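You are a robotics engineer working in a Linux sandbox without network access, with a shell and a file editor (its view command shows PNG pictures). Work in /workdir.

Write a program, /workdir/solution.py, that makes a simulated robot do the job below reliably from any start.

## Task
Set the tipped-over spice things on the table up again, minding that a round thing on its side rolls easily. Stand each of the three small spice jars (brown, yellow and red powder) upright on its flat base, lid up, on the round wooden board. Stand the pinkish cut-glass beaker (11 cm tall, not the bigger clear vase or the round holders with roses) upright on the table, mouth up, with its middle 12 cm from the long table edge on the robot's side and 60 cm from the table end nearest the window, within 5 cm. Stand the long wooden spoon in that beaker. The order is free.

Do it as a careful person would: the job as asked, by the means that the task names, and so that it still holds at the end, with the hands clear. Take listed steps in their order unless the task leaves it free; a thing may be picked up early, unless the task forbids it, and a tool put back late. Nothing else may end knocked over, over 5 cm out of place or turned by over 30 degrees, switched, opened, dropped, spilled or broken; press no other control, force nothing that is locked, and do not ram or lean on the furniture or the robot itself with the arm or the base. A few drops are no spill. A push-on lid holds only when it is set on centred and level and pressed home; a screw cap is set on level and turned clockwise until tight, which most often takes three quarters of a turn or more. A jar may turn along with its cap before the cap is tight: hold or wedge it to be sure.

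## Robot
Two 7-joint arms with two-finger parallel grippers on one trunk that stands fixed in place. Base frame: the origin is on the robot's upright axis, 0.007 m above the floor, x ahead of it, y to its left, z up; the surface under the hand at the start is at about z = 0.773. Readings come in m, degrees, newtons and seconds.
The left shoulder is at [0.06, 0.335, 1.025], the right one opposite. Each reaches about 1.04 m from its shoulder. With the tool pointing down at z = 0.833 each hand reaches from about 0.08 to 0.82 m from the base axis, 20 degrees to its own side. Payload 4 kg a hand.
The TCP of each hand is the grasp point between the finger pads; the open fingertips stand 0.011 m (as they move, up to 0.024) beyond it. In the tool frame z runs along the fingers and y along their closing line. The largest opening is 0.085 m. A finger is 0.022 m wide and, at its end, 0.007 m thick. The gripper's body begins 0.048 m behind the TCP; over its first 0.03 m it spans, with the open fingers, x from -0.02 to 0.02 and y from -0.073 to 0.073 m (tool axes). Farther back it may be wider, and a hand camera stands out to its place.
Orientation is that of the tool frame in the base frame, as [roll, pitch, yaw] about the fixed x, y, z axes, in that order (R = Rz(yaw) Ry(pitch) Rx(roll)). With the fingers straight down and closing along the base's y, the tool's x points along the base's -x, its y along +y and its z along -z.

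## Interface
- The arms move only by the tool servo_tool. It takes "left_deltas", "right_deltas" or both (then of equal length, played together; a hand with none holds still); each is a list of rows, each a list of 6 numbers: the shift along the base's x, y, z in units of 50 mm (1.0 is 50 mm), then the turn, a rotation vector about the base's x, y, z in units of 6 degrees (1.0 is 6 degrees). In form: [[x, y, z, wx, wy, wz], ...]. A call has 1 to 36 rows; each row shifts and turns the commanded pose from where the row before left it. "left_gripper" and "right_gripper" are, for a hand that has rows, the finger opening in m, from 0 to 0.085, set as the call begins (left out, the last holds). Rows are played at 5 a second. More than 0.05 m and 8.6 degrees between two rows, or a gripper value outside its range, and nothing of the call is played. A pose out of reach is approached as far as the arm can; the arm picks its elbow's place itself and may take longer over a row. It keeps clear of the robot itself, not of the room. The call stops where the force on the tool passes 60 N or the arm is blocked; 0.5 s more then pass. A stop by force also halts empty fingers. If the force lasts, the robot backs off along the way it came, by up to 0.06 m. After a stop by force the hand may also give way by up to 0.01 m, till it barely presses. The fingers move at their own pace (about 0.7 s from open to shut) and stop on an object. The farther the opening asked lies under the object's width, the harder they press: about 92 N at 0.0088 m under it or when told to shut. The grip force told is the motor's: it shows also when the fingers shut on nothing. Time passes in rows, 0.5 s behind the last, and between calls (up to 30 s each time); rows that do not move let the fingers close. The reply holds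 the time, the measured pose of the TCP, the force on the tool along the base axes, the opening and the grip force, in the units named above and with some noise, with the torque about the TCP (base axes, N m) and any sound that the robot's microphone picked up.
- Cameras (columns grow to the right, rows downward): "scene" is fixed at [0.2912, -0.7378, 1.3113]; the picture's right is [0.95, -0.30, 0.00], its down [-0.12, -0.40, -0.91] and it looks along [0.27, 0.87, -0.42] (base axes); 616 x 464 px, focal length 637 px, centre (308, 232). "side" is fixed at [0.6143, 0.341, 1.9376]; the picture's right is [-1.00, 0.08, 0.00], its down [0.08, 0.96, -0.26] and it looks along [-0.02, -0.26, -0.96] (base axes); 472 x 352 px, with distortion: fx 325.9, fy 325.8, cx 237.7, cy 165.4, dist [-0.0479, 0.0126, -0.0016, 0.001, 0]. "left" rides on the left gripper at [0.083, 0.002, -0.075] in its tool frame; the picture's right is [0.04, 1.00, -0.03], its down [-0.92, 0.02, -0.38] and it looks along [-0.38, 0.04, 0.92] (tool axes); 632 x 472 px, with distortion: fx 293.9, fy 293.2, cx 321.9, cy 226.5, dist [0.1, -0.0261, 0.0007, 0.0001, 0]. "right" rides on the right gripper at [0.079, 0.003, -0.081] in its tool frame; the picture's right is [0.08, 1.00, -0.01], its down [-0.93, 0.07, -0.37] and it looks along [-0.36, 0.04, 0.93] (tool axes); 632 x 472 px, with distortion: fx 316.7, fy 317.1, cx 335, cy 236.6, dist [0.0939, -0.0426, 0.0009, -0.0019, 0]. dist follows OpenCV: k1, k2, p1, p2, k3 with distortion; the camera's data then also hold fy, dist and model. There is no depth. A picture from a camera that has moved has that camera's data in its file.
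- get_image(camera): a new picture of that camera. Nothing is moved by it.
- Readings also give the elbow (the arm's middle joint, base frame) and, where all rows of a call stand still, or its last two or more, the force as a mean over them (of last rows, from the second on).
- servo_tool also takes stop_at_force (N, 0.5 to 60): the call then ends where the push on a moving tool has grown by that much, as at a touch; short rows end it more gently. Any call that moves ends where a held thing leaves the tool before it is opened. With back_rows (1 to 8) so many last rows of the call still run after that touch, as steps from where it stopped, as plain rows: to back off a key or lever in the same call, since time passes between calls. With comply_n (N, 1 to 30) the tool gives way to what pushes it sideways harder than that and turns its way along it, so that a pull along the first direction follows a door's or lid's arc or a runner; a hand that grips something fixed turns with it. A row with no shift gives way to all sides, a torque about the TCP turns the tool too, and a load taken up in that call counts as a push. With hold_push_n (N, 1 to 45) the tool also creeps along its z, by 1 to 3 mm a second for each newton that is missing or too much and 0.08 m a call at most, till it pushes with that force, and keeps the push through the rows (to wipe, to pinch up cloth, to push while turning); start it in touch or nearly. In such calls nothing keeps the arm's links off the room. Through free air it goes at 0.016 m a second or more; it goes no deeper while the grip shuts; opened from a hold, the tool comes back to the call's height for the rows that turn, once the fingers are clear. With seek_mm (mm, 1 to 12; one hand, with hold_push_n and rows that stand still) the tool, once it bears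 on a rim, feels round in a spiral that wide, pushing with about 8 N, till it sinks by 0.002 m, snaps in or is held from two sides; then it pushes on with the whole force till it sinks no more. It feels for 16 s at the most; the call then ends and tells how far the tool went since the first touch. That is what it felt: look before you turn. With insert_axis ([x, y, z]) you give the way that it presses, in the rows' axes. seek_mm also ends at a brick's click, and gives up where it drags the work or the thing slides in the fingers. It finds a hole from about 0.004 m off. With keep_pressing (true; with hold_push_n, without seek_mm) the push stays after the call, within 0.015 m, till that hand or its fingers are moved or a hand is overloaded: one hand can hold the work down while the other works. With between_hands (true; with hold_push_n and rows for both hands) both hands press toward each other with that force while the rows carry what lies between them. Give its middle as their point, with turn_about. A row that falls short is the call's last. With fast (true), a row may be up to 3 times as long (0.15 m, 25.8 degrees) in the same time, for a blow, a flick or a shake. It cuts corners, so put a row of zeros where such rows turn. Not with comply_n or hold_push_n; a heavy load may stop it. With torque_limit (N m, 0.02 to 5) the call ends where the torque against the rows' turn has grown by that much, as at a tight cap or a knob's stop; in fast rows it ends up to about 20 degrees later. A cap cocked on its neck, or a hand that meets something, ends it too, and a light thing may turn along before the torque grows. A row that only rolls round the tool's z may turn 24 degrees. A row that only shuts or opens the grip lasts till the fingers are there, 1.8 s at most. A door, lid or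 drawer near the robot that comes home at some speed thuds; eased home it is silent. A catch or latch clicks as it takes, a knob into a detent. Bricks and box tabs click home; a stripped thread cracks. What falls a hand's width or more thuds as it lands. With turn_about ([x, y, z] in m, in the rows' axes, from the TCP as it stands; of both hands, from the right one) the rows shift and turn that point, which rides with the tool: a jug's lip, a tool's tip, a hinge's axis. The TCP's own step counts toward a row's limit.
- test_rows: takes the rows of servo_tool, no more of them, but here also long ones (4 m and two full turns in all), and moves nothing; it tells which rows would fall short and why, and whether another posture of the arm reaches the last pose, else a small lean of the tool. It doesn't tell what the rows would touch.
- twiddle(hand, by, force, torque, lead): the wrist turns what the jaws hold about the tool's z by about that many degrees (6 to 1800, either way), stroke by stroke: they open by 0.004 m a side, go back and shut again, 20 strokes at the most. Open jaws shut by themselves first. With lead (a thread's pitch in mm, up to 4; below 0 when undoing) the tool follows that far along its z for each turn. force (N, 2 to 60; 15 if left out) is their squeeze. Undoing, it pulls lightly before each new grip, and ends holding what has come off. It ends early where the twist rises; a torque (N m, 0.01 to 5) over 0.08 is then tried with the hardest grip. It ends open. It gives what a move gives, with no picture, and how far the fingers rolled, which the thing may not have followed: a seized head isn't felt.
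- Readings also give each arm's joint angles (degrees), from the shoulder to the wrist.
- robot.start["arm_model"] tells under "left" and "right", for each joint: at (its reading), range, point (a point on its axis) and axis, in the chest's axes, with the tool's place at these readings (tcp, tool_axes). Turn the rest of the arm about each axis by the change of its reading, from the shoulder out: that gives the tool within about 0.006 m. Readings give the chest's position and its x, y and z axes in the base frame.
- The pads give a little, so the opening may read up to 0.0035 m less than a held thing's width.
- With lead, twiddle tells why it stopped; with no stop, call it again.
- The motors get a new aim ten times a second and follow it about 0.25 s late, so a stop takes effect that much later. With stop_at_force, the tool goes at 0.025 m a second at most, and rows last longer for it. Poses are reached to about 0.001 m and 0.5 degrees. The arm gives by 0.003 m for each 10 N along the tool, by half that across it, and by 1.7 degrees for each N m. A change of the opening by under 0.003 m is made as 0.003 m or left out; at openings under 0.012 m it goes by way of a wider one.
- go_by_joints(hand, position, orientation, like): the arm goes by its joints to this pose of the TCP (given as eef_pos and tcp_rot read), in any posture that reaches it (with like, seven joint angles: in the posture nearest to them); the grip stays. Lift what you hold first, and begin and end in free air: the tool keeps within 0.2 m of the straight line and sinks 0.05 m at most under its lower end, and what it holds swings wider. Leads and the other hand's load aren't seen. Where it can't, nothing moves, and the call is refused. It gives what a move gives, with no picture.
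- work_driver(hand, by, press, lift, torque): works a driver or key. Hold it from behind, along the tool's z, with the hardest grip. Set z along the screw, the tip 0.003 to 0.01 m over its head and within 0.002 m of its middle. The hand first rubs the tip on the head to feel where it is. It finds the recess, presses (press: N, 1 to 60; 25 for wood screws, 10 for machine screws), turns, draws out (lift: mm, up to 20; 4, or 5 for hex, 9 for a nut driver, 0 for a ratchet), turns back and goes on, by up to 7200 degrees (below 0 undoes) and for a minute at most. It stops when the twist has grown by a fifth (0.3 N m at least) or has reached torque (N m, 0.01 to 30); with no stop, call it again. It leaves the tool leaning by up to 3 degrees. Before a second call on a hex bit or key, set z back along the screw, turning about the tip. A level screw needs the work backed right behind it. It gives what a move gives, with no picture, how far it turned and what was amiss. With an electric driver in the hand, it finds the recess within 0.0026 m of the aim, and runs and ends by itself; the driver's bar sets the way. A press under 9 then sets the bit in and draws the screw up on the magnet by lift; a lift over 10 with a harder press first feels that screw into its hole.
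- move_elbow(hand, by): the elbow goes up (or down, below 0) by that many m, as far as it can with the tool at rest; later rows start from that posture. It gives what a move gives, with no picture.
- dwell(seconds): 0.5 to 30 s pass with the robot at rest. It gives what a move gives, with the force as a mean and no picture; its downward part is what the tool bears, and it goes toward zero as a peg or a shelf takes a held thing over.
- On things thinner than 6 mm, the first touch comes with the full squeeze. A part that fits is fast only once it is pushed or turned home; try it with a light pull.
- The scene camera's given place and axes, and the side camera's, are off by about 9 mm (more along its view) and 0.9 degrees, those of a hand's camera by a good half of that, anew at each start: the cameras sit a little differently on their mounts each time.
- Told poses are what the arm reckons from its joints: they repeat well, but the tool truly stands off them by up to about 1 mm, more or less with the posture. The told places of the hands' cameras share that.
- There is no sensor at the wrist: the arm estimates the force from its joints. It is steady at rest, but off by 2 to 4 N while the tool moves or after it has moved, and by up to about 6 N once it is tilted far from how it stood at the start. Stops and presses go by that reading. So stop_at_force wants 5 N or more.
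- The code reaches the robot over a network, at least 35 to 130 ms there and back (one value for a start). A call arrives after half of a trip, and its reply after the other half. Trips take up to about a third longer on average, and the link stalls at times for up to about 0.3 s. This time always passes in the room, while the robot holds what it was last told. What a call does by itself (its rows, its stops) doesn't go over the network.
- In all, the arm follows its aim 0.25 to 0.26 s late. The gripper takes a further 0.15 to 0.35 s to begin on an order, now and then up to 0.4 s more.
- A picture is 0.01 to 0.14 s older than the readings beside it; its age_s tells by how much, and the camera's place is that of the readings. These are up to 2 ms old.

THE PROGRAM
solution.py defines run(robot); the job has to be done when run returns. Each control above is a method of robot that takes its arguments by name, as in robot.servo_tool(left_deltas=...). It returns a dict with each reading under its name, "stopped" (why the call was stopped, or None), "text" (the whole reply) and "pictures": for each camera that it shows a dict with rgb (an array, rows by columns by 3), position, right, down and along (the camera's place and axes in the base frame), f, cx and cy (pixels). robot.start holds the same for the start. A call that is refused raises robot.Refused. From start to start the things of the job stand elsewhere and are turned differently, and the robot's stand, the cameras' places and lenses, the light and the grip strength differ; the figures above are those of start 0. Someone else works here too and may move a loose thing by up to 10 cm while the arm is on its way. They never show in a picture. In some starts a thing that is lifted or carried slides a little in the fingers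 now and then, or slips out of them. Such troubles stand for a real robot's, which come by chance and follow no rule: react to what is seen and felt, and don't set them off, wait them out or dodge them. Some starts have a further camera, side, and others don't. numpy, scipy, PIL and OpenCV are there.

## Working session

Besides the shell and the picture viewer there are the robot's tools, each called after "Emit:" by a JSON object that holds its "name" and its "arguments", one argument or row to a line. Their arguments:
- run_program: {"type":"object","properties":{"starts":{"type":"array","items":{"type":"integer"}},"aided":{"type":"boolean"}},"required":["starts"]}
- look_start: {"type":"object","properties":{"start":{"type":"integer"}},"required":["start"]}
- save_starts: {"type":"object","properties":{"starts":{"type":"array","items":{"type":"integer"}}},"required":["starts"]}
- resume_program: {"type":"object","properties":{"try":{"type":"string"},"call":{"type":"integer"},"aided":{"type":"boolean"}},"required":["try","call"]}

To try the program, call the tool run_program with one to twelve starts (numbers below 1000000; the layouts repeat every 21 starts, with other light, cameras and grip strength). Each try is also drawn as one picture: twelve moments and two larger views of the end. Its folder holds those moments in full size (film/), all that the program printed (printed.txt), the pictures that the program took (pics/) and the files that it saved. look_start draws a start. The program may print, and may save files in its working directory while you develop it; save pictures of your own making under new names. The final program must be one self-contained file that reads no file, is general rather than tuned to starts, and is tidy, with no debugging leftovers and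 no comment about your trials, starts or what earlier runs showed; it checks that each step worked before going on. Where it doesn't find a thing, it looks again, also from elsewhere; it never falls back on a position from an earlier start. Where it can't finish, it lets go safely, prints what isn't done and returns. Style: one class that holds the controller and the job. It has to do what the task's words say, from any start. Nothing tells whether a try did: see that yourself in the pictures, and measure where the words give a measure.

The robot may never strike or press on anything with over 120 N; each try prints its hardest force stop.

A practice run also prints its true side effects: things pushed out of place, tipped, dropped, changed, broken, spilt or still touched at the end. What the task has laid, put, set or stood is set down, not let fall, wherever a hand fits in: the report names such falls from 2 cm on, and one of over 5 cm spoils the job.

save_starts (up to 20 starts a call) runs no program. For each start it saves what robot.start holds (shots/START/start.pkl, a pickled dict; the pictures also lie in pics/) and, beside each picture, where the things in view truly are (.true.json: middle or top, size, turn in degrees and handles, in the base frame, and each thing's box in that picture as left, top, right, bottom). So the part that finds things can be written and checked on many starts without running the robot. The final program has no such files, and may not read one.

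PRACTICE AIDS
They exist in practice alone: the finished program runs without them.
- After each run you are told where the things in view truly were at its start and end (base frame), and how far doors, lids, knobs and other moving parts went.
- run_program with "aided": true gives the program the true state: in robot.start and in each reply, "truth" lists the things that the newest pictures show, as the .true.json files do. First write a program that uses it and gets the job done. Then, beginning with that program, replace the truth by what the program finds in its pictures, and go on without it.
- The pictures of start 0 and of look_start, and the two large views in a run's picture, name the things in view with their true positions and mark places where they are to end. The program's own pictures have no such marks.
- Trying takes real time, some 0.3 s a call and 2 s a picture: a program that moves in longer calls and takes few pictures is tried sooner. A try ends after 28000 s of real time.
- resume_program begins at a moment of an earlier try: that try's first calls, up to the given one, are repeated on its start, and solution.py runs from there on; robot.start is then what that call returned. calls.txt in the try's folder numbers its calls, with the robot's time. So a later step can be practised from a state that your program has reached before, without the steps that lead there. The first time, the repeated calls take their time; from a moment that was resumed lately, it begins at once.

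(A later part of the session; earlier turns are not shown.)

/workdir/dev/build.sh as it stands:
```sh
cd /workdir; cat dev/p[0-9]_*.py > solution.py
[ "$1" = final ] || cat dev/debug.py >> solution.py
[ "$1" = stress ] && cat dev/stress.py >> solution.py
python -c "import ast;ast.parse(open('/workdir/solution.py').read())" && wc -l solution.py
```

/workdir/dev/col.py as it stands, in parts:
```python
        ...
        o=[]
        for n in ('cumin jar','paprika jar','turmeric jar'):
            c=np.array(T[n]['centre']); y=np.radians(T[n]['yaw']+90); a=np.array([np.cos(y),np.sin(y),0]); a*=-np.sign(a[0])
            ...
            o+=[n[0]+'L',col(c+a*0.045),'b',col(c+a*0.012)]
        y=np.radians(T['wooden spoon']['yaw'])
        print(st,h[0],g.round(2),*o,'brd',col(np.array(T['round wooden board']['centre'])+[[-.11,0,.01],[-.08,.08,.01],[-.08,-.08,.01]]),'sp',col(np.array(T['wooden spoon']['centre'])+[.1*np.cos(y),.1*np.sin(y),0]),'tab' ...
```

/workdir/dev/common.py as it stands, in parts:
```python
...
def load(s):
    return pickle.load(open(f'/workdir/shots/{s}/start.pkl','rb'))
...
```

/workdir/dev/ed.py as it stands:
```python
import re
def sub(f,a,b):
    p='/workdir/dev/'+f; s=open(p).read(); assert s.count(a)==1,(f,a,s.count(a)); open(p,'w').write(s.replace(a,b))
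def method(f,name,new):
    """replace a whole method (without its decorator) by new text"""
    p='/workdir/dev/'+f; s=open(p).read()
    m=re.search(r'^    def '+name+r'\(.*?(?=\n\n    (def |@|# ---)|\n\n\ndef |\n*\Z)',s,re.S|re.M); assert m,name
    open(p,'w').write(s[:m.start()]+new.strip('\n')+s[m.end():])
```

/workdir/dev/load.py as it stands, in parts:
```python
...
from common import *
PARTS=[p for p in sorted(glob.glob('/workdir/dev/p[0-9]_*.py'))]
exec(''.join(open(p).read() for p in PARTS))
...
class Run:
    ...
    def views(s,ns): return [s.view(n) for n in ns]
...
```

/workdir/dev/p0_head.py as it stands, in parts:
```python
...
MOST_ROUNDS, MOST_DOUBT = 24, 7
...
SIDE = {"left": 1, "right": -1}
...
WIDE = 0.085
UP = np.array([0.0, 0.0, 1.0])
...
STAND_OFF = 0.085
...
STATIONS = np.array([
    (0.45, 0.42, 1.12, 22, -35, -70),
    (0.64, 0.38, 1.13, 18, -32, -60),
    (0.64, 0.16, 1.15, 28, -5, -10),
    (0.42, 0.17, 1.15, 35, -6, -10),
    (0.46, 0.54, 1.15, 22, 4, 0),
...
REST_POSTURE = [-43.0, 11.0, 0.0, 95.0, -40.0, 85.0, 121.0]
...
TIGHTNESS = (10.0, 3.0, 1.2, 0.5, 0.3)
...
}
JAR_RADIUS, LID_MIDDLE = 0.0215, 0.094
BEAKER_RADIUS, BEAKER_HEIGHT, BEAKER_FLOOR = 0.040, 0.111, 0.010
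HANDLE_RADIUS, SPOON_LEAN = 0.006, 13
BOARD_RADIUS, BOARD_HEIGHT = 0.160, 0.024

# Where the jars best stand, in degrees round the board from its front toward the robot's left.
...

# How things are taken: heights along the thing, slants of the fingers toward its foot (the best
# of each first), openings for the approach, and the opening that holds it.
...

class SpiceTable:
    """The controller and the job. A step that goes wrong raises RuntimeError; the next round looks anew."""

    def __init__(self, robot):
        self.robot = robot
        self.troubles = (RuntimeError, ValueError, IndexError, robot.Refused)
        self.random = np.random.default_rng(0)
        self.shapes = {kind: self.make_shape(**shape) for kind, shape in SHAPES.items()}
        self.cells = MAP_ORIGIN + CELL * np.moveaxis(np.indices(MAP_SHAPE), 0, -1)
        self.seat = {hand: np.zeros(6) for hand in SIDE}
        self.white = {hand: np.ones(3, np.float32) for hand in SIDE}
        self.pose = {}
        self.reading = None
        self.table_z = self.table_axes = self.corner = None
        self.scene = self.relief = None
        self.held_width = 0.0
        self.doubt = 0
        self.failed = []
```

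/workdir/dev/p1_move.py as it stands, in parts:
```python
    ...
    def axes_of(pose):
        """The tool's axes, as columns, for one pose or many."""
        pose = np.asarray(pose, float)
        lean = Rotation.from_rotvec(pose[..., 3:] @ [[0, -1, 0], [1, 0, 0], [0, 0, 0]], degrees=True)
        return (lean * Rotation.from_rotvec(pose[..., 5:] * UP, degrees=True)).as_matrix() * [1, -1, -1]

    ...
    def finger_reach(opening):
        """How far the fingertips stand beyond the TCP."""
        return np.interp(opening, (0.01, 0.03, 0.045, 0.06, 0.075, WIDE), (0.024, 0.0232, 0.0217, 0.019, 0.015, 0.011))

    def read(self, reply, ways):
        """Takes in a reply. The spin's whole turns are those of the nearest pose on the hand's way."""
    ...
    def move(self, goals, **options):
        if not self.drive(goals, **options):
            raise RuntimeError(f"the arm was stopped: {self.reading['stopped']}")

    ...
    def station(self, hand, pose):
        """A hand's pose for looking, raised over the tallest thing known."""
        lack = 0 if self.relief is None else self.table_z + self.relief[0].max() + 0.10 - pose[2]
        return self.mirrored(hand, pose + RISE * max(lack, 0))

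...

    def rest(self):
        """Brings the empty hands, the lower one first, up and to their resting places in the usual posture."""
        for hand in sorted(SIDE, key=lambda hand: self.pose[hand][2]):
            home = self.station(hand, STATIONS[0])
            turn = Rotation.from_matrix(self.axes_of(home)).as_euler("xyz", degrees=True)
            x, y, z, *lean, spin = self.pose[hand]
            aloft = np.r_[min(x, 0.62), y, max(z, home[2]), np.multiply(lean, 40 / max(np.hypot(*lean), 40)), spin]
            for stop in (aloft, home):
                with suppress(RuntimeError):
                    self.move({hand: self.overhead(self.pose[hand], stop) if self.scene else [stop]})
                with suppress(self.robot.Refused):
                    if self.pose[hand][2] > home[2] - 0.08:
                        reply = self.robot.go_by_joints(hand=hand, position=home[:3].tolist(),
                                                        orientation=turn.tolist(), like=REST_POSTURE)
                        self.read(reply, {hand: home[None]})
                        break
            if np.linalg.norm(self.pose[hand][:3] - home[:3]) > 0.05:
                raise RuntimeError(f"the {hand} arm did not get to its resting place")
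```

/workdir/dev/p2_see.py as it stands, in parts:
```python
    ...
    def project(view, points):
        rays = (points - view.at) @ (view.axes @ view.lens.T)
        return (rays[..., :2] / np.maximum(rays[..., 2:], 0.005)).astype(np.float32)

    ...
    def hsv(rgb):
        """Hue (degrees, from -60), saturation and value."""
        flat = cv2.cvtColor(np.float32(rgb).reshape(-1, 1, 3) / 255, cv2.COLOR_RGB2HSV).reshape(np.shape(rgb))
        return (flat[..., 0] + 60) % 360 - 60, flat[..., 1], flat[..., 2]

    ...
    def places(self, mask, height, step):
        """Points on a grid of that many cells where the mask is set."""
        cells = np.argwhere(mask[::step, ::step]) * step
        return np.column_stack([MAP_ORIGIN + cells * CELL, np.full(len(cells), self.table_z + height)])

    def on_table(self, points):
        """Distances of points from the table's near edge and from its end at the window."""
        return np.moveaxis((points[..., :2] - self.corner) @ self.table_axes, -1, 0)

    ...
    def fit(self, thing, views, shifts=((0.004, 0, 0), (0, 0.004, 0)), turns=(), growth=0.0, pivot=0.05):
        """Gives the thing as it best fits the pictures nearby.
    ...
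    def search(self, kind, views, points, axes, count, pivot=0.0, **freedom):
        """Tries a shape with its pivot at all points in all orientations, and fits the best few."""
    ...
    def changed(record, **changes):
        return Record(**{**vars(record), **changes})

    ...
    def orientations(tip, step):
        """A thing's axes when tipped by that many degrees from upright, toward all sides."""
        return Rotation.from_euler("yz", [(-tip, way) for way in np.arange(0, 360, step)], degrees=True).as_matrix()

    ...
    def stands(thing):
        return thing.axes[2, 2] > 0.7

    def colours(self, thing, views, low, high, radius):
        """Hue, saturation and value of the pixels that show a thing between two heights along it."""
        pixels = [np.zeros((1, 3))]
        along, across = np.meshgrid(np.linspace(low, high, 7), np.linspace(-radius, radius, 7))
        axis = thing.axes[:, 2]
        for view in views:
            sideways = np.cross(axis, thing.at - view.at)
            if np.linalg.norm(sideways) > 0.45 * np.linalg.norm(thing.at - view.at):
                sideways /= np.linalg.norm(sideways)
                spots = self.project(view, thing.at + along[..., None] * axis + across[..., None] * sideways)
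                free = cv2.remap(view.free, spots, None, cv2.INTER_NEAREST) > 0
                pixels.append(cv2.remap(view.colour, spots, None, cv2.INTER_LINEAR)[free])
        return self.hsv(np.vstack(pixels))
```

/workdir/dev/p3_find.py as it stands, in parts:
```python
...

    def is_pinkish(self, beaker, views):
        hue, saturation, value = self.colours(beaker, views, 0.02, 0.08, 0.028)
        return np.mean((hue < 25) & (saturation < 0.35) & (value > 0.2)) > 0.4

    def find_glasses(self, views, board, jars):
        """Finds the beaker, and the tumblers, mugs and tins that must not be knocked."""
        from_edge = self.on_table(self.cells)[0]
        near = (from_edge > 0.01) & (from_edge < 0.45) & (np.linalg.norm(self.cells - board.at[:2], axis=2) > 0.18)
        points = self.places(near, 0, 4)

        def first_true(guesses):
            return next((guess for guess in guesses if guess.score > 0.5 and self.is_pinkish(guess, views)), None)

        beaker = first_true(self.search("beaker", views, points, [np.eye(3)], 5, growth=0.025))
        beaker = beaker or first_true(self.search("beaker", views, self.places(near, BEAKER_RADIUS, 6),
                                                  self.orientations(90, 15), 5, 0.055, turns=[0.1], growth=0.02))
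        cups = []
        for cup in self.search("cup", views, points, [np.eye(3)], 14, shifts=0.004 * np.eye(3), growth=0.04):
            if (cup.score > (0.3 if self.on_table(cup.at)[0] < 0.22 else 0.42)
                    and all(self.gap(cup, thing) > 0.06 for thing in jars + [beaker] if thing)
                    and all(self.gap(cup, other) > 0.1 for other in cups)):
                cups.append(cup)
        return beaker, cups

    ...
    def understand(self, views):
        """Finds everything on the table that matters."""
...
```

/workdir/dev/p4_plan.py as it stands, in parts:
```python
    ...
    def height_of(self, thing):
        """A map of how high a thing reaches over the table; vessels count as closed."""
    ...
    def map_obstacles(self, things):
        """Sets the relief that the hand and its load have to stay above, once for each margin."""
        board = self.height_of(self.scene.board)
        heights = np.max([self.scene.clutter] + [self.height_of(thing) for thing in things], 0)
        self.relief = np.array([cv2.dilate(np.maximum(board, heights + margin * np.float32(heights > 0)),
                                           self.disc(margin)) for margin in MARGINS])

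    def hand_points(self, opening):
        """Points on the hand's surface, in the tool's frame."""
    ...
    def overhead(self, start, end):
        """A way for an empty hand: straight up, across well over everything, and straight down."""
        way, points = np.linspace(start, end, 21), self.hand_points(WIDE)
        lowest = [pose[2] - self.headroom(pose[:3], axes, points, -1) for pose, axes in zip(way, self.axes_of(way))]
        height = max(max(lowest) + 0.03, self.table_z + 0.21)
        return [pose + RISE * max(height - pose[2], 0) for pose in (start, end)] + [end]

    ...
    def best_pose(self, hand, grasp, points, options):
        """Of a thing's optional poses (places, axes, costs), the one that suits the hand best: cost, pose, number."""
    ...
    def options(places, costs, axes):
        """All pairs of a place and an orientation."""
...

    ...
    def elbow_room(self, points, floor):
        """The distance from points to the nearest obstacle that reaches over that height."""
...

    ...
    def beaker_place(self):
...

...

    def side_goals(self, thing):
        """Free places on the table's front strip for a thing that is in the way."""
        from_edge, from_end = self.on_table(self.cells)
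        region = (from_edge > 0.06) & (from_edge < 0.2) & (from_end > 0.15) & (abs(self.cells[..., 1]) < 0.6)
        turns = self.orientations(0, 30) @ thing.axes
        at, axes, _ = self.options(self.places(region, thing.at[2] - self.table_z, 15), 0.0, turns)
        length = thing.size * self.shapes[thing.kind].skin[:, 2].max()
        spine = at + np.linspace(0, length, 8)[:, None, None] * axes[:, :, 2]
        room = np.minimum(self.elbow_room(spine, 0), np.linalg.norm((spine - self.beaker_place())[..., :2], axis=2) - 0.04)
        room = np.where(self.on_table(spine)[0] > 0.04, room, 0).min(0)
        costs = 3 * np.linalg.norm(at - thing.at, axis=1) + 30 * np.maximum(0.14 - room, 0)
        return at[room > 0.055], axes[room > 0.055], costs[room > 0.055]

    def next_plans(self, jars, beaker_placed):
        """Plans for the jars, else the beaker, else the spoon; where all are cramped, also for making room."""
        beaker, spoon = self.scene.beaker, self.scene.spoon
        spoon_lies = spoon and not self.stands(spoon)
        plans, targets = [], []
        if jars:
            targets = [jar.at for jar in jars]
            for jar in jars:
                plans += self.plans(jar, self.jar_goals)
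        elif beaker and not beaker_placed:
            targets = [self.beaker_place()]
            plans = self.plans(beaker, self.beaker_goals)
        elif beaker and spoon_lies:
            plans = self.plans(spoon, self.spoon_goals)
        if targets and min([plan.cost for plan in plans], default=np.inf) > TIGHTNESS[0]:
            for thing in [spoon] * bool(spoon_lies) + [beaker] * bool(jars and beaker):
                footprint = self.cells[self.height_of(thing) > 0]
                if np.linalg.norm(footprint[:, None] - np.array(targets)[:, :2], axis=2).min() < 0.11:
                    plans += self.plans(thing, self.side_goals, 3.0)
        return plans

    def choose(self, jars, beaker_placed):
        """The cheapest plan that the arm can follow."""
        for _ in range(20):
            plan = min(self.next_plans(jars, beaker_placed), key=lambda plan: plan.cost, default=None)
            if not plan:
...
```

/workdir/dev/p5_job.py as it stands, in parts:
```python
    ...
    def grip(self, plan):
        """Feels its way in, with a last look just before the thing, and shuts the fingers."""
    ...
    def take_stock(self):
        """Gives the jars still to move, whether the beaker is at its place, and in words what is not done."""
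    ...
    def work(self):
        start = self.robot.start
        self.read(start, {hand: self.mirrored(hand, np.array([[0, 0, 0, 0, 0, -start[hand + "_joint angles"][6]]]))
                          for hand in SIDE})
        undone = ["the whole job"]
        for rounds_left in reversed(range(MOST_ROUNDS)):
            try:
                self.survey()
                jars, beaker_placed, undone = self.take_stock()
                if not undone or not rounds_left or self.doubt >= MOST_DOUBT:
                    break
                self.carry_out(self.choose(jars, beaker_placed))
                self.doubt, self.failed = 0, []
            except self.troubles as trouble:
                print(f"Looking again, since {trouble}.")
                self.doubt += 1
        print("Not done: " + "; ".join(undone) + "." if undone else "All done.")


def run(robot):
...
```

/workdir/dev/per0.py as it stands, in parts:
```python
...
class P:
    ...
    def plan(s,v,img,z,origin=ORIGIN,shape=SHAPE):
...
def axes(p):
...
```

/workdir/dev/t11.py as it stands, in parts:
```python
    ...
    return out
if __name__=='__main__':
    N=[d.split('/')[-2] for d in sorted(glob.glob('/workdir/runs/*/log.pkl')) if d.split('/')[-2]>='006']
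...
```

```bash
cd /workdir/dev; cat > t13.py <<'E'
from load import *
from multiprocessing import Pool
cv2.setNumThreads(1)
R=pickle.load(open('/tmp/beak.pkl','rb'))
def glitter(j,b,V):
    out=[];pix=[]
    for v in V:
        sk=j.shapes['beaker'].skin*[0.75,0.75,0.8]+[0,0,0.011]
        m=cv2.fillConvexPoly(np.zeros_like(v.free),cv2.convexHull(np.int32(j.project(v,b.at+sk@b.axes.T))),1)*v.free>0
        t=np.log(np.float32(v.rgb).mean(2)+25); d=abs(cv2.GaussianBlur(t,(0,0),0.8)-cv2.GaussianBlur(t,(0,0),2.0))
        out.append(d[m]); pix.append(v.colour[m])
    d=np.concatenate(out); h,s,v=j.hsv(np.vstack(pix+[np.zeros((1,3))]))
    return [100*np.median(d) if len(d) else 0,len(d),np.mean((h<30)&(s<0.35)&(v>0.2)),np.median(s),np.median(v)]
def one(n):
    r=Run(n); j=r.j; out=[]
    for no in sorted({x['no'] for x in R if x['run']==n}):
        V=r.views(range(no,no+10))
        for x in R:
            if x['run']==n and x['no']==no: out.append((x['name'],[x['b'].score,2*x['b'].score-x['cup']]+glitter(j,x['b'],V),n,no))
    return out
with Pool(2) as p: F=sum(p.map(one,sorted({x['run'] for x in R}),1),[])
print('score merit glitter npix pink sat val')
for name in ('cut glass beaker','tumbler','mug','masala tin'):
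    print(name); print(np.percentile([f[1] for f in F if f[0]==name],[0,2,10,50,90,100],axis=0).round(2))
E
time OMP_NUM_THREADS=1 python t13.py
```

```text
score merit glitter npix pink sat val
cut glass beaker
[[    0.48     0.5      1.04  3781.       0.74     0.05     0.33]
 [    0.52     0.55     1.37  5961.       0.81     0.05     0.35]
 [    0.58     0.66     1.51 12464.       0.92     0.08     0.37]
 [    0.66     0.83     1.87 15720.       0.98     0.09     0.45]
 [    0.71     0.92     2.29 18963.       1.       0.15     0.57]
 [    0.8      1.04     2.93 22150.       1.       0.21     0.67]]
tumbler
[[    0.29     0.09     1.17  2104.       0.66     0.05     0.25]
 [    0.31     0.1      1.18  2172.8      0.67     0.05     0.25]
 [    0.33     0.14     1.21  2430.5      0.69     0.05     0.26]
 [    0.37     0.2      1.47  9528.       0.81     0.06     0.3 ]
 [    0.48     0.33     1.95 17890.       0.97     0.11     0.35]
 [    0.5      0.41     2.21 18269.       0.98     0.12     0.37]]
mug
[[    0.3     -0.2      0.93  8251.       0.01     0.03     0.26]
 [    0.33    -0.17     0.94  8317.       0.01     0.03     0.28]
 [    0.41    -0.05     0.95  8584.4      0.02     0.04     0.33]
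 [    0.51     0.16     1.09  9903.       0.18     0.06     0.48]
 [    0.57     0.33     1.21 11866.2      0.45     0.08     0.5 ]
 [    0.64     0.61     1.23 12052.       0.5      0.12     0.52]]
masala tin
[[    0.41     0.32     0.25  2368.       0.02     0.04     0.51]
 [    0.42     0.33     0.27  3242.24     0.02     0.12     0.55]
 [    0.43     0.37     0.33  4811.2      0.02     0.61     0.59]
 [    0.48     0.44     0.53 10001.       0.05     0.7      0.66]
 [    0.52     0.53     1.03 14890.4      0.12     0.78     0.83]
 [    0.54     0.57     2.38 17913.       0.29     0.81     0.99]]
real	1m13.257s
user	2m21.190s
sys	0m2.300s
```

```bash
cd /workdir/dev; mkdir -p v1; cp p[0-9]_*.py v1/; python - <<'E'
from ed import *
s=open('p0_head.py').read()
a=s.index('# How things are taken'); b=s.index('\n\nclass SpiceTable')
s=s[:a]+'''# How things are taken, the best of each first: heights along the thing, slants of the fingers toward its
# foot and openings for the approach; for a lying thing also how far the fingertips pass its axis (in radii)
# and the hand's rolls round that axis.
GRIPS = {
    "jar": Record(heights=(0.066,), slants=(45, 35, 55, 25, 70, 15), openings=(0.066, 0.054),
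                  depths=(0.85,), rolls=(0,)),
    "hemmed-in jar": Record(heights=(0.05, 0.066, 0.03, 0.014), slants=(0, 30, -30), openings=(0.051,),
                            depths=(0.85, 0.3), rolls=(0, 8, -8, 15, -15, 22, -22)),
    "beaker": Record(heights=(0.101,), slants=(65, 55, 75, 45), openings=(WIDE,), depths=(1,), rolls=(0,)),
    "lying beaker": Record(heights=(0.087,), slants=(45, 35, 55), openings=(WIDE,), depths=(1,), rolls=(0,)),
    "spoon": Record(heights=(0.17, 0.20, 0.23), slants=(8, 0, 18), openings=(0.036,), depths=(0.85,), rolls=(0,)),
}
SHUT = {"jar": 0.036, "beaker": 0.067, "spoon": 0.0}
'''+s[b:]
s=s.replace('''JAR_RADIUS, LID_MIDDLE = 0.0215, 0.094
BEAKER_RADIUS, BEAKER_HEIGHT, BEAKER_FLOOR = 0.040, 0.111, 0.010
HANDLE_RADIUS, SPOON_LEAN = 0.006, 13
BOARD_RADIUS, BOARD_HEIGHT = 0.160, 0.024
''','''RADIUS = {"jar": 0.0215, "beaker": 0.040, "spoon": 0.006, "board": 0.160}
LID_MIDDLE = 0.094
BEAKER_HEIGHT, BEAKER_FLOOR = 0.111, 0.010
BOARD_HEIGHT = 0.024
SPOON_LEAN = 13
''')
open('p0_head.py','w').write(s)

method('p4_plan.py','grasps','''
    def grasps(self, thing, grip):
        """The ways to take a thing, as the tool's place and axes in the thing's frame; the hand is toward its x."""
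        shut = SHUT[thing.kind] * thing.size
        choices = (grip.heights, np.radians(grip.slants), grip.openings, grip.depths, (1, -1))
        for choice in itertools.product(*map(enumerate, choices)):
            ranks, (height, slant, opening, depth, camera) = zip(*choice)
            fingers, closing = -np.array([np.cos(slant), 0, np.sin(slant)]), np.array([0, camera, 0])
            drop = self.finger_reach(shut + 0.005) * np.cos(slant) + 0.011 * abs(np.sin(slant))
            out = 0 if self.stands(thing) else max(drop - depth * RADIUS[thing.kind], 0)
            yield Record(at=np.array([out, 0, height * thing.size]), opening=opening, shut=shut,
                         axes=np.column_stack([np.cross(closing, fingers), closing, fingers]),
                         cost=np.dot(ranks, (0.4, 0.25, 0.8, 1.5, 0)))
''')
method('p4_plan.py','plans','''
    def plans(self, thing, make_goals, grip, extra=0.0):
        """For each hand and grasp, the best plan to move a thing to one of its goals."""
        self.map_obstacles([other for other in self.scene.things if other is not thing])
        goals = make_goals(thing)
        rolls = np.arange(0, 360, 15) if self.stands(thing) else np.array(grip.rolls)
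        starts = self.options([thing.at], [0.0],
                              thing.axes @ Rotation.from_rotvec(rolls[:, None] * UP, degrees=True).as_matrix())
        plans = []
        for grasp in self.grasps(thing, grip) if len(goals[0]) else ():
            points = self.hand_points(grasp.opening)
            swept = np.vstack([points - back * UP for back in (0, STAND_OFF / 2, STAND_OFF)])
            for hand in SIDE:
                take_cost, take, i = self.best_pose(hand, grasp, swept, starts)
                put_cost, put, k = self.best_pose(hand, grasp, swept, goals)
                if take_cost + put_cost < np.inf:
                    plans.append(Record(hand=hand, grasp=grasp, take=take, put=put, relief=self.relief, found=thing,
                                        thing=self.changed(thing, axes=starts[1][i]),
                                        goal=self.changed(thing, at=goals[0][k], axes=goals[1][k]),
                                        cost=extra + grasp.cost + take_cost + put_cost + abs(put - take)[5] / 400))
        return plans
''')
method('p4_plan.py','side_goals','''
    def side_goals(self, thing):
        """Free places on the table's front strip; what lies there best has its top toward the robot."""
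        from_edge, from_end = self.on_table(self.cells)
        region = (from_edge > 0.06) & (from_edge < 0.24) & (from_end > 0.15) & (abs(self.cells[..., 1]) < 0.55)
        tip, height = (0, 0) if thing.kind == "beaker" else (90, RADIUS[thing.kind])
        at, axes, _ = self.options(self.places(region, height, 15), 0.0, self.orientations(tip, 30))
        spine = self.spine(thing, at, axes)
        from_place = np.linalg.norm((spine - self.beaker_place())[..., :2], axis=2) - RADIUS["beaker"]
        room = np.minimum(self.elbow_room(spine, 0), from_place if thing.kind == "spoon" else np.inf)
        room = np.minimum(room, self.on_table(spine)[0] + 0.015).min(0)
        costs = 3 * np.linalg.norm(at - thing.at, axis=1) + 30 * np.maximum(0.14 - room, 0) + axes[:, 0, 2]
        return at[room > 0.055], axes[room > 0.055], costs[room > 0.055]

    def spine(self, thing, at, axes):
        """Points along a thing's axis, for many poses of it."""
        length = thing.size * self.shapes[thing.kind].skin[:, 2].max()
        return at + np.linspace(0, length, 8)[:, None, None] * axes[:, :, 2]

    def is_hemmed_in(self, jar):
        """Whether a jar lies close by something else, or with its lid away from the robot."""
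        self.map_obstacles([other for other in self.scene.things if other is not jar])
        room = self.elbow_room(self.spine(jar, jar.at, jar.axes[None]), 0).min()
        return not self.stands(jar) and (room < 0.045 or jar.axes[0, 2] > 0.2)
''')
method('p4_plan.py','next_plans','''
    def next_plans(self, jars, beaker_placed):
        """Plans for the jars, else the beaker, else the spoon; where all are cramped, also for making room."""
        beaker, spoon = self.scene.beaker, self.scene.spoon
        spoon_lies = spoon and not self.stands(spoon)
        grips = {**GRIPS, "beaker": GRIPS["lying beaker"]} if beaker and not self.stands(beaker) else GRIPS
        plans, targets = [], []
        if jars:
            targets = [jar.at for jar in jars]
            for jar in jars:
                plans += self.plans(jar, self.jar_goals, grips["jar"])
        elif beaker and not beaker_placed:
            targets = [self.beaker_place()]
            plans = self.plans(beaker, self.beaker_goals, grips["beaker"])
        elif beaker and spoon_lies:
            plans = self.plans(spoon, self.spoon_goals, grips["spoon"])
        if targets and min([plan.cost for plan in plans], default=np.inf) > TIGHTNESS[0] - 2 * self.doubt:
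            for thing in [spoon] * bool(spoon_lies) + [beaker] * bool(jars and beaker):
                footprint = self.cells[self.height_of(thing) > 0]
                if np.linalg.norm(footprint[:, None] - np.array(targets)[:, :2], axis=2).min() < 0.09:
                    plans += self.plans(thing, self.side_goals, grips[thing.kind], 3.0)
            for jar in filter(self.is_hemmed_in, jars):
                plans += self.plans(jar, self.side_goals, grips["hemmed-in jar"], 4.0 - self.doubt)
        return plans
''')

method('p3_find.py','is_pinkish','''
    def beaker_likeness(self, glass, views):
        """High for a pale, pinkish glass whose outline bulges; a straight, clear tumbler gets about 0.6."""
        hue, saturation, value = self.colours(glass, views, 0.012, 0.098, 0.028, least_slant=0)
        if np.mean((hue < 30) & (saturation < 0.35) & (value > 0.2)) < 0.55:
            return 0.0
        cup = self.fit(self.changed(glass, kind="cup"), views, shifts=0.004 * np.eye(3), growth=0.04)
        return 2 * glass.score - cup.score + min(np.median(value), 0.45)
''')
sub('p3_find.py','''
        def first_true(guesses):
            return next((guess for guess in guesses if guess.score > 0.5 and self.is_pinkish(guess, views)), None)

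        beaker = first_true(self.search("beaker", views, points, [np.eye(3)], 5, growth=0.025))
        beaker = beaker or first_true(self.search("beaker", views, self.places(near, BEAKER_RADIUS, 6),
                                                  self.orientations(90, 15), 5, 0.055, turns=[0.1], growth=0.02))
''','''
        def likeliest(glasses):
            rated = [(self.beaker_likeness(glass, views), glass) for glass in glasses if glass.score > 0.42]
            return max([(0.82, None)] + rated, key=lambda pair: pair[0])[1]

        beaker = likeliest(self.search("beaker", views, points, [np.eye(3)], 6, growth=0.025)) or likeliest(
            glass for ways in np.split(self.orientations(90, 15), 2)
            for glass in self.search("beaker", views, self.places(near, RADIUS["beaker"], 6), ways, 4, 0.055,
                                     shifts=0.003 * np.eye(3), turns=[0.1, 0.05], growth=0.02))
''')
sub('p2_see.py','def colours(self, thing, views, low, high, radius):','def colours(self, thing, views, low, high, radius, least_slant=0.45):')
sub('p2_see.py','show a thing between two heights along it."""','show a thing, from aside, between two heights along it."""')
sub('p2_see.py','> 0.45 * np.linalg','> least_slant * np.linalg')

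method('p1_move.py','rest','''
    def rest(self):
        """Brings the empty hands, the lower one first, up and to their resting places in the usual posture."""
        for hand in sorted(SIDE, key=lambda hand: self.pose[hand][2]):
            home = self.station(hand, STATIONS[0])
            turn = Rotation.from_matrix(self.axes_of(home)).as_euler("xyz", degrees=True)
            x, y, z, *lean, spin = self.pose[hand]
            aloft = np.r_[min(x, 0.62), y, max(z, home[2]), np.multiply(lean, 40 / max(np.hypot(*lean), 40)), spin]
            for stop in (aloft, aloft, home):
                try:
                    self.move({hand: self.overhead(self.pose[hand], stop) if self.scene else [stop]})
                except RuntimeError:
                    with suppress(self.robot.Refused):
                        self.read(self.robot.move_elbow(hand=hand, by=0.2), {hand: self.pose[hand][None]})
                with suppress(self.robot.Refused):
                    if self.pose[hand][2] > home[2] - 0.08:
                        reply = self.robot.go_by_joints(hand=hand, position=home[:3].tolist(),
                                                        orientation=turn.tolist(), like=REST_POSTURE)
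                        self.read(reply, {hand: home[None]})
                        break
            if np.linalg.norm(self.pose[hand][:3] - home[:3]) > 0.05:
                raise RuntimeError(f"the {hand} arm did not get to its resting place")
''')
import glob
for f in glob.glob('p[0-9]_*.py'):
    s=open(f).read()
    for a,b in (('JAR_RADIUS','RADIUS["jar"]'),('BEAKER_RADIUS','RADIUS["beaker"]'),('HANDLE_RADIUS','RADIUS["spoon"]'),('BOARD_RADIUS','RADIUS["board"]')): s=s.replace(a,b)
    open(f,'w').write(s)
sub('p5_job.py','''                self.doubt += 1
''','''                self.doubt += 1
                if self.doubt > MOST_DOUBT:
                    break
''')
E
cat > t14.py <<'E'
# re-run perception (and optionally the planner) on logged surveys: run[:first view no]
from load import *
from multiprocessing import Pool
cv2.setNumThreads(1)
PLAN='-p' in sys.argv
def one(a):
    n,*nos=a.split(':'); r=Run(n); j=r.j; out=[]; j.can_follow=lambda *a:True
    for e in [e for e in r.events if e[0]=='survey' and (not nos or str(e[1][0]) in nos)]:
        V=r.views(e[1]); T=V[-1].truth; t0=time.time(); j.understand(V); S=j.scene; bad=[]
        for name,t in T.items():
            k='jar' if name in('cumin jar','turmeric jar','paprika jar') else 'beaker' if 'beaker' in name else 'spoon' if name=='wooden spoon' else None
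            if not k: continue
            d=min([(np.linalg.norm(x.at+x.axes[:,2]*x.size*{'jar':0.0515,'beaker':0.0555,'spoon':0.148}[k]-t['centre']),round(x.score,2)) for x in S.things if x.kind==k],default=(9,0))
            if d[0]>(0.007 if k!='spoon' else 0.02): bad.append((name,t['centre'],t['tilt'],round(d[0],3),d[1]))
        if bad: out.append(f'{n}:{e[1][0]} BAD {bad}')
        if S.beaker and not j.stands(S.beaker): out.append(f"{n}:{e[1][0]} lying {S.beaker.axes[:,2]} {j.beaker_likeness(S.beaker,V):.2f}")
        if PLAN:
            jars,placed,undone=j.take_stock()
            for h in SIDE: j.pose[h]=j.station(h,STATIONS[0])
            if undone:
                try: p=j.choose(jars,placed); out.append(f'{n}:{e[1][0]} {p.thing.kind} {p.hand} {p.cost:.1f} g{p.grasp.at} {p.take} {p.put} {time.time()-t0:.0f}s')
                except RuntimeError as x: out.append(f'{n}:{e[1][0]} {x}')
    return out
if __name__=='__main__':
    with Pool(2) as p:
        for o in p.imap(one,[a for a in sys.argv[1:] if a!='-p']):
            for l in o: print(l.replace('np.float64',''),flush=True)
E
time OMP_NUM_THREADS=1 python t14.py -p 011_start900018:42 011_start900003:110:120:130:180 011_start900012:130:146:166 011_start900008:158:168 011_start900002:108:144 008_start1:38 008_start5
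```

```text
011_start900018:42 jar left 5.5 g[0.016 0.    0.05 ] [  0.637   0.021   0.809  21.719  -3.502 -99.16 ] [   0.525    0.127    0.81    -0.      -0.    -120.   ] 10s
011_start900003:110 lying [ 0.874  0.466 -0.135] 1.31
011_start900003:110 what is left was not found or is out of reach
011_start900003:120 lying [ 0.864  0.483 -0.139] 1.21
011_start900003:120 what is left was not found or is out of reach
011_start900003:130 lying [ 0.851  0.524 -0.04 ] 1.17
011_start900003:130 what is left was not found or is out of reach
011_start900003:180 BAD [('cut glass beaker', [0.532, -0.574, 0.811], 88, (0.008), (0.57))]
011_start900003:180 lying [ 0.875  0.48  -0.058] 1.29
011_start900003:180 what is left was not found or is out of reach
011_start900012:130 lying [ 0.606  0.794 -0.046] 1.25
011_start900012:130 beaker right 3.1 g[0.    0.    0.088] [  0.599  -0.527   0.821 -22.733 -30.027  52.592] [ 0.569 -0.054  0.869 55.    -0.     0.   ] 13s
011_start900012:146 lying [ 0.583  0.811 -0.045] 1.24
011_start900012:146 beaker right 42.3 g[0.    0.    0.088] [  0.598  -0.526   0.822 -21.86  -30.598  54.244] [ 0.569 -0.054  0.869  0.    55.    90.   ] 13s
011_start900012:166 lying [ 0.557  0.828 -0.064] 1.15
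011_start900012:166 beaker right 42.4 g[0.    0.    0.088] [  0.598  -0.525   0.819 -21.501 -32.17   56.042] [ 0.569 -0.054  0.87   0.    55.    90.   ] 12s
011_start900008:158 beaker right 0.2 g[0.    0.    0.102] [  0.43   -0.36    0.89  -12.5   -21.651  60.   ] [  0.483  -0.193   0.89   21.651 -12.5   150.   ] 7s
011_start900008:168 beaker right 0.2 g[0.    0.    0.102] [  0.43  -0.36   0.89  -0.   -25.    90.  ] [  0.483  -0.193   0.89   21.651 -12.5   150.   ] 8s
011_start900002:108 lying [ 0.885  0.465 -0.036] 1.41
011_start900002:108 what is left was not found or is out of reach
011_start900002:144 lying [ 0.956  0.293 -0.003] 1.21
011_start900002:144 what is left was not found or is out of reach
008_start5:2 jar left 1.6 g[0.006 0.    0.066] [   0.602    0.018    0.801   33.466   10.248 -162.974] [ 0.79   0.078  0.863 55.    -0.     0.   ] 14s
008_start5:22 jar left 6.1 g[0.006 0.    0.066] [  0.615   0.212   0.801  33.488 -10.176 -16.902] [  0.796   0.158   0.863  27.5   -47.631 120.   ] 11s
008_start5:44 beaker right 4.3 g[0.    0.    0.101] [ 0.716 -0.192  0.875 25.    -0.     0.   ] [ 0.55  -0.01   0.875 21.651 12.5   30.   ] 14s
008_start5:58 jar right 3.5 g[0.006 0.    0.066] [   0.666   -0.111    0.801   10.996   10.203 -137.142] [ 0.809  0.006  0.863 64.952 37.5   30.   ] 13s
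008_start5:82 beaker right 0.1 g[0.    0.    0.103] [  0.64   -0.251   0.877  17.678 -17.678 -45.   ] [ 0.565 -0.093  0.877 25.    -0.     0.   ] 12s
008_start5:96 spoon left 0.4 g[0.02  0.    0.173] [  0.547   0.229   0.8    -5.132   6.137 -50.097] [  0.582  -0.101   0.958  59.756 -34.5   -30.   ] 13s
real	2m34.391s
user	3m45.585s
sys	0m0.584s
```

```bash
cd /workdir/dev; python - <<'E'
from ed import *
s=open('p3_find.py').read()
a=s.index('    def beaker_likeness'); b=s.index('        cups = []')
s=s[:a]+'''    def is_the_beaker(self, glass, views):
        """The beaker is pinkish, and it is paler and bulges more than a clear tumbler."""
        hue, saturation, value = self.colours(glass, views, 0.012, 0.098, 0.028, least_slant=0)
        if glass.score < 0.42 or np.mean((hue < 30) & (saturation < 0.35) & (value > 0.2)) < 0.55:
            return False
        cup = self.fit(self.changed(glass, kind="cup"), views, shifts=0.004 * np.eye(3), growth=0.04)
        return 2 * glass.score - cup.score + min(np.median(value), 0.45) > 0.82

    def find_glasses(self, views, board, jars):
        """Finds the beaker, and the tumblers, mugs and tins that must not be knocked."""
        from_edge = self.on_table(self.cells)[0]
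        near = (from_edge > 0.01) & (from_edge < 0.45) & (np.linalg.norm(self.cells - board.at[:2], axis=2) > 0.18)
        points = self.places(near, 0, 4)

        def guesses():
            yield from self.search("beaker", views, points, [np.eye(3)], 6, growth=0.025)
            lying = [self.search("beaker", views, self.places(near, RADIUS["beaker"], 6), ways, 4, 0.055,
                                 shifts=0.003 * np.eye(3), turns=[0.1, 0.03], growth=0.02)
                     for ways in np.split(self.orientations(90, 15), 2)]
            yield from sorted(sum(lying, []), key=lambda glass: -glass.score)

        beaker = next((glass for glass in guesses() if self.is_the_beaker(glass, views)), None)
'''+s[b:]
open('p3_find.py','w').write(s)
sub('p4_plan.py','from_place if thing.kind == "spoon" else np.inf','np.inf if thing.kind == "jar" else from_place')
sub('t14.py','{j.beaker_likeness(S.beaker,V):.2f}','{S.beaker.score:.2f}')
E
time OMP_NUM_THREADS=1 python t14.py -p 011_start900003:110:120:130:180 011_start900012:130:146:166 011_start900002:108:144
```

```text
011_start900003:110 lying [-0.871 -0.49   0.025] 0.59
011_start900003:110 beaker right 0.3 g[0.    0.    0.084] [ 0.504 -0.59   0.816 37.955 21.364 29.386] [  0.551  -0.167   0.857  38.971 -22.5   150.   ] 12s
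011_start900003:120 lying [-0.862 -0.504  0.045] 0.60
011_start900003:120 beaker right 0.3 g[0.    0.    0.084] [ 0.504 -0.59   0.816 36.637 21.425 30.309] [  0.551  -0.167   0.857  38.971 -22.5   150.   ] 10s
011_start900003:130 lying [-0.872 -0.487  0.041] 0.60
011_start900003:130 beaker right 0.3 g[0.    0.    0.087] [ 0.504 -0.589  0.815 37.251 20.793 29.195] [  0.551  -0.167   0.86   38.971 -22.5   150.   ] 9s
011_start900003:180 lying [-0.87  -0.491  0.05 ] 0.60
011_start900003:180 beaker right 0.3 g[0.    0.    0.086] [ 0.505 -0.59   0.818 36.674 20.698 29.46 ] [  0.551  -0.167   0.859  38.971 -22.5   150.   ] 9s
011_start900012:130 lying [-0.587 -0.808  0.047] 0.61
011_start900012:130 beaker right 0.4 g[0.    0.    0.087] [ 0.562 -0.576  0.822 24.949 34.196 54.093] [  0.569  -0.054   0.869  45.     -0.    180.   ] 13s
011_start900012:146 lying [-0.576 -0.818 -0.01 ] 0.59
011_start900012:146 beaker right 40.5 g[0.    0.    0.088] [ 0.563 -0.575  0.823 26.217 37.255 54.83 ] [   0.569   -0.054    0.869   22.5     38.971 -120.   ] 12s
011_start900012:166 lying [-0.583 -0.81   0.056] 0.62
011_start900012:166 beaker right 40.5 g[0.    0.    0.088] [ 0.562 -0.575  0.823 24.507 33.841 54.331] [   0.569   -0.054    0.87    22.5     38.971 -120.   ] 11s
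011_start900002:108 lying [-0.876 -0.481  0.022] 0.71
011_start900002:108 beaker right 0.3 g[0.    0.    0.082] [ 0.54  -0.559  0.81  38.369 21.051 28.771] [  0.568  -0.092   0.855 -11.647  43.467 -75.   ] 11s
011_start900002:144 lying [-0.957 -0.286  0.041] 0.59
011_start900002:144 beaker right 0.6 g[0.    0.    0.081] [ 0.498 -0.513  0.813 40.875 12.227 16.605] [  0.568  -0.092   0.854 -11.647  43.467 -75.   ] 11s
real	1m0.526s
user	1m40.233s
sys	0m0.472s
```

```bash
cd /workdir; sh dev/build.sh; sed -n '438,442p' runs/011_start900009/calls.txt | cut -c1-120; grep -A8 "STRESS drop" runs/011_start900018/dbg.txt | tail -8 | cut -c1-70
```

```text
1228 solution.py
438 758.1 s servo_tool
439 760.3 s servo_tool
440 762.9 s servo_tool
441 763.7 s servo_tool
442 764.5 s servo_tool
  # 132 servo 263.7 r n5 [ 0.626 -0.028  0.832] F[-1. -1. -0.] w0.0595
  # 134 servo 267.3 r n5 [ 0.626 -0.028  0.832] F[-1. -1. -0.] w0.0657
  # 135 servo 269.9 r n10 [ 0.58  -0.057  0.897] F[-0. -0. -0.] w0.065
  # 136 servo 272.5 r n10 [ 0.58  -0.057  1.12 ] F[-0.  0. -1.] w0.065
  # 137 go_by 284.0 r n0 [ 0.45 -0.42  1.12] F[0. 1. 0.] w0.0657 g0.0 
  # 138 servo 286.0 l n7 [0.45 0.42 1.12] F[ 2.  2. -2.] w0.0849 g0.0 
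  # 139 go_by 287.5 l n0 [0.45 0.42 1.12] F[ 5.  1. -2.] w0.0849 g0.1 
  # 155 servo 302.5 l n5 [0.481 0.55  1.15 ] F[ 2. -2. -3.] w0.0849 g0
```

Emit:
{"name": "resume_program", "arguments": {
  "try": "011_start900009",
  "call": 440,
  "aided": true
}}

```text
start 900009: the program ran to its end; ended at 805 s after 64 calls; force stops 0; side effects: none; picture: runs/012_start900009/film.png
truly, at the start (base frame, m): cumin jar middle [0.731, -0.078, 0.835], turned 79.0 degrees; round wooden board middle [0.908, -0.089, 0.796], turned -94.0 degrees; turmeric jar middle [0.746, -0.174, 0.835], turned 144.0 degrees; paprika jar middle [0.759, 0.026, 0.835], turned -118.0 degrees; cut glass beaker middle [0.705, -0.327, 0.837], turned -102.0 degrees; table front strip top [0.577, -0.08, 0.784], turned -94.0 degrees; wooden spoon middle [0.563, 0.181, 0.791], turned 76.0 degrees; lid middle [0.746, -0.174, 0.88], turned 144.0 degrees; lid middle [0.731, -0.078, 0.88], turned 79.0 degrees
truly, at the end (base frame, m): cumin jar middle [0.799, -0.083, 0.857], turned 83.0 degrees; round wooden board middle [0.908, -0.089, 0.796], turned -94.0 degrees; turmeric jar middle [0.824, -0.178, 0.857], turned -171.0 degrees; paprika jar middle [0.85, -0.005, 0.857], turned -130.0 degrees; cut glass beaker middle [0.558, -0.229, 0.837], turned 157.0 degrees; table front strip top [0.577, -0.08, 0.784], turned -94.0 degrees; wooden spoon middle [0.587, -0.253, 0.922], turned 141.0 degrees; lid middle [0.799, -0.083, 0.901], turned 83.0 degrees; lid middle [0.824, -0.178, 0.901], turned -171.0 degrees; mug middle [0.575, 0.504, 0.83], turned 34.0 degrees; lid middle [0.85, -0.005, 0.901], turned -130.0 degrees; flowered plate middle [0.841, -0.358, 0.796],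 turned -66.0 degrees; steel snack bowl middle [0.751, 0.352, 0.806], turned -91.0 degrees; glass mixing bowl middle [0.925, -0.105, 0.851], turned -94.0 degrees
truly, parts that move: kitchen scale tare button slides from 0 (shut) to 2 (open) mm: -0 at the start, -0 to -0 on the way, -0 at the end
Looking again, since the right arm did not get to its resting place.
Looking again, since the right arm did not get to its resting place.
Looking again, since the right arm did not get to its resting place.
Looking again, since the right arm did not get to its resting place.
Looking again, since the right arm did not get to its resting place.
Looking again, since the right arm did not get to its resting place.
Looking again, since the right arm did not get to its resting place.
Looking again, since the right arm did not get to its resting place.
Not done: the whole job.
```

Emit:
{"name": "resume_program", "arguments": {
  "try": "011_start900018",
  "call": 139,
  "aided": true
}}

```text
start 900018: the program ran to its end; ended at 1079 s after 467 calls; force stops 0; side effects: none; picture: runs/013_start900018/film.png
truly, at the start (base frame, m): cumin jar middle [0.677, 0.045, 0.847], turned -87.0 degrees; round wooden board middle [0.836, 0.054, 0.786], turned -88.0 degrees; turmeric jar middle [0.633, -0.104, 0.794], turned -49.0 degrees; paprika jar middle [0.569, 0.186, 0.794], turned -108.0 degrees; cut glass beaker middle [0.653, -0.226, 0.827], turned -84.0 degrees; table front strip top [0.506, 0.028, 0.773], turned -88.0 degrees; wooden spoon middle [0.458, 0.433, 0.781], turned 166.0 degrees; lid middle [0.527, 0.199, 0.794], turned -108.0 degrees; lid middle [0.677, 0.045, 0.891], turned -87.0 degrees; lid middle [0.599, -0.133, 0.794],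 turned -49.0 degrees
truly, at the end (base frame, m): cumin jar middle [0.734, 0.063, 0.847], turned -12.0 degrees; round wooden board middle [0.836, 0.054, 0.786], turned -88.0 degrees; turmeric jar middle [0.725, 0.006, 0.847], turned -79.0 degrees; paprika jar middle [0.74, 0.121, 0.847], turned 45.0 degrees; cut glass beaker middle [0.503, -0.124, 0.827], turned -69.0 degrees; table front strip top [0.506, 0.028, 0.773], turned -88.0 degrees; wooden spoon middle [0.531, -0.151, 0.914], turned 136.0 degrees; lid middle [0.432, 0.626, 0.88], turned 51.0 degrees; masala tin middle [0.432, 0.626, 0.829], turned 51.0 degrees; steel snack bowl middle [0.671, 0.492, 0.795], turned -125.0 degrees
truly, parts that move: kitchen scale tare button slides from 0 (shut) to 2 (open) mm: -0 at the start, -0 to -0 on the way, -0 at the end
Looking again, since the beaker is slipping out.
Looking again, since the beaker is slipping out.
All done.
```

```bash
cd /workdir/runs; head -8 012_start900009/dbg.txt | cut -c1-330; grep -E "PLAN" 013_start900018/dbg.txt | cut -c1-150; awk '/PLAN beaker/{f=1} /PLAN spoon/{f=0} f' 013_start900018/dbg.txt | grep -E "w0.07|w0.06" | cut -c1-100 | head -24
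```

```text
  # 3 servo 764.0 r n7 [ 0.507 -0.186  0.974] F[-1.  1. -1.] w0.036 g0.1 q[ 101   69   74  116   26   30 -112] e1.17  [('right hand out of reach, approached as far as the arm can', "row 1 (row 1: the arm would meet the robot's body; short by 0.028 m and 7.0 degrees)")]
  # 4 move_ 764.8 r n0 [ 0.507 -0.186  0.974] F[-1.  1. -1.] w0.036 g0.0 q[ 101   69   74  116   26   30 -112] e1.17  [('right hand out of reach, approached as far as the arm can', 'row 1')]
  # 5 servo 765.6 r n7 [ 0.507 -0.186  0.974] F[-1.  1. -1.] w0.036 g0.1 q[ 101   69   74  116   26   30 -112] e1.17  [('right hand out of reach, approached as far as the arm can', "row 1 (row 1: the arm would meet the robot's body; short by 0.029 m and 7.0 degrees)")]
  # 6 move_ 766.5 r n0 [ 0.507 -0.186  0.974] F[-1.  1. -1.] w0.036 g0.0 q[ 101   69   74  116   26   30 -112] e1.17  [('right hand out of reach, approached as far as the arm can', 'row 1')]
  # 7 servo 767.3 r n28 [ 0.507 -0.186  0.974] F[-1.  1. -1.] w0.036 g0.1 q[ 101   69   74  116   26   30 -112] e1.17  [('right hand out of reach, approached as far as the arm can', "row 1 (row 1: the arm would meet the robot's body; short by 0.011 m and 5.0 degrees)")]
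  # 8 move_ 768.2 r n0 [ 0.507 -0.186  0.974] F[-1.  1. -1.] w0.036 g0.1 q[ 101   69   74  116   26   30 -112] e1.17  [('right hand out of reach, approached as far as the arm can', 'row 1')]
  # 11 servo 769.2 r n7 [ 0.507 -0.186  0.974] F[-1.  1. -1.] w0.036 g0.1 q[ 101   69   74  116   26   30 -112] e1.17  [('right hand out of reach, approached as far as the arm can', "row 1 (row 1: the arm would meet the robot's body; short by 0.029 m and 7.0 degrees)")]
  # 12 move_ 770.1 r n0 [ 0.507 -0.186  0.974] F[-1.  1. -1.] w0.036 g0.0 q[ 101   69   74  116   26   30 -112] e1.17  [('right hand out of reach, approached as far as the arm can', 'row 1')]
PLAN jar left 5.6 0.051 [  0.637   0.02    0.809  21.738  -3.383 -98.847] [   0.525    0.127    0.81    -0.      -0.    -120.   ]
PLAN jar right 5.4 0.066 [ 0.517  0.112  0.8   22.449 39.001 60.075] [   0.722    0.002    0.863   31.82    31.82  -135.   ]
PLAN jar left 6.1 0.051 [   0.721    0.151    0.822    7.071   -3.742 -117.889] [   0.554    0.185    0.798   -0.      -0.    -150.   ]
PLAN jar left 2.6 0.066 [ 0.524  0.163  0.8   38.95  22.536 30.053] [  0.737   0.126   0.863  22.5   -38.971 120.   ]
PLAN beaker right 0.0 0.085 [ 0.653 -0.226  0.873 25.    -0.    -0.   ] [ 0.504 -0.121  0.873 25.    -0.    -0.   ]
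PLAN beaker right 0.1 0.085 [ 0.651 -0.226  0.874  6.47  24.148 75.   ] [  0.504  -0.121   0.874 -12.5    21.651 120.   ]
PLAN beaker right 0.0 0.085 [   0.653   -0.224    0.874   12.5     21.651 -120.   ] [   0.504   -0.121    0.874    6.47    24.148 -105.   ]
PLAN spoon left 1.1 0.036 [  0.477   0.427   0.8   -17.427   4.504 -14.492] [  0.514  -0.134   0.952  45.197 -37.924 -40.   ]
  # 258 servo 714.4 r n5 [ 0.652 -0.226  0.873] F[-0.  1. -0.] w0.0747 g76.8 q[ 19  35  10  98  -1  
  # 260 servo 716.8 r n5 [ 0.652 -0.225  0.896] F[-1. -0.  0.] w0.0713 g46.8 q[ 19  33  10  96  -1  
  # 262 servo 719.7 r n36 [ 0.652 -0.226  0.896] F[-0.  1. -3.] w0.0713 g46.5 q[ 19  33  10  96  -1 
  # 296 servo 793.4 r n5 [ 0.651 -0.227  0.874] F[ 0. -1.  2.] w0.0753 g76.7 q[ -5  44  -6  79 -25  
  # 298 servo 796.2 r n5 [ 0.651 -0.226  0.896] F[-1.  0.  2.] w0.0704 g31.2 q[ -5  42  -5  77 -24  
  # 300 servo 799.1 r n36 [ 0.652 -0.227  0.895] F[-1.  1.  2.] w0.0704 g30.8 q[ -5  42  -5  77 -24 
  # 334 servo 878.9 r n5 [ 0.654 -0.222  0.874] F[ 0. -0.  0.] w0.0753 g76.6 q[  9  41  17  86 -45  
  # 336 servo 880.7 r n5 [ 0.654 -0.222  0.895] F[ 0.  2. -3.] w0.0753 g77.0 q[ 10  39  18  84 -43  
  # 337 servo 882.3 r n5 [ 0.637 -0.211  0.894] F[ 0. -1. -2.] w0.0753 g76.3 q[ 11  38  17  88 -43  
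  # 338 servo 883.9 r n5 [ 0.622 -0.2    0.895] F[ 2. -0. -3.] w0.0753 g76.4 q[ 12  36  16  90 -43  
  # 339 servo 885.7 r n6 [ 0.6   -0.186  0.895] F[ 1. -0. -3.] w0.0753 g76.7 q[ 13  35  16  93 -43  
  # 340 servo 887.3 r n5 [ 0.585 -0.175  0.894] F[ 1. -1. -4.] w0.0753 g76.1 q[ 14  33  15  96 -43  
  # 341 servo 889.1 r n6 [ 0.563 -0.161  0.895] F[ 1. -1. -3.] w0.0753 g76.9 q[ 15  32  14  99 -43  
  # 342 servo 890.7 r n5 [ 0.546 -0.149  0.895] F[ 1. -0. -3.] w0.0753 g77.1 q[ 16  30  13 101 -43  
  # 343 servo 892.3 r n5 [ 0.531 -0.139  0.894] F[ 1. -0. -3.] w0.0753 g77.1 q[ 17  29  12 104 -43  
  # 344 servo 894.1 r n6 [ 0.51  -0.125  0.895] F[ 2.  0. -2.] w0.0753 g76.7 q[ 19  28  11 106 -43  
  # 345 servo 895.3 r n3 [ 0.503 -0.12   0.895] F[ 0. -1. -2.] w0.0753 g76.3 q[ 19  27  11 107 -43  
  # 348 servo 896.9 r n3 [ 0.504 -0.121  0.896] F[ 0.  0. -3.] w0.0753 g76.5 q[ 20  27  12 106 -41  
  # 349 servo 900.5 r n25 [ 0.503 -0.121  0.874] F[ 0. -0. -2.] w0.0753 g76.3 q[ 19  29  10 108 -44 
```

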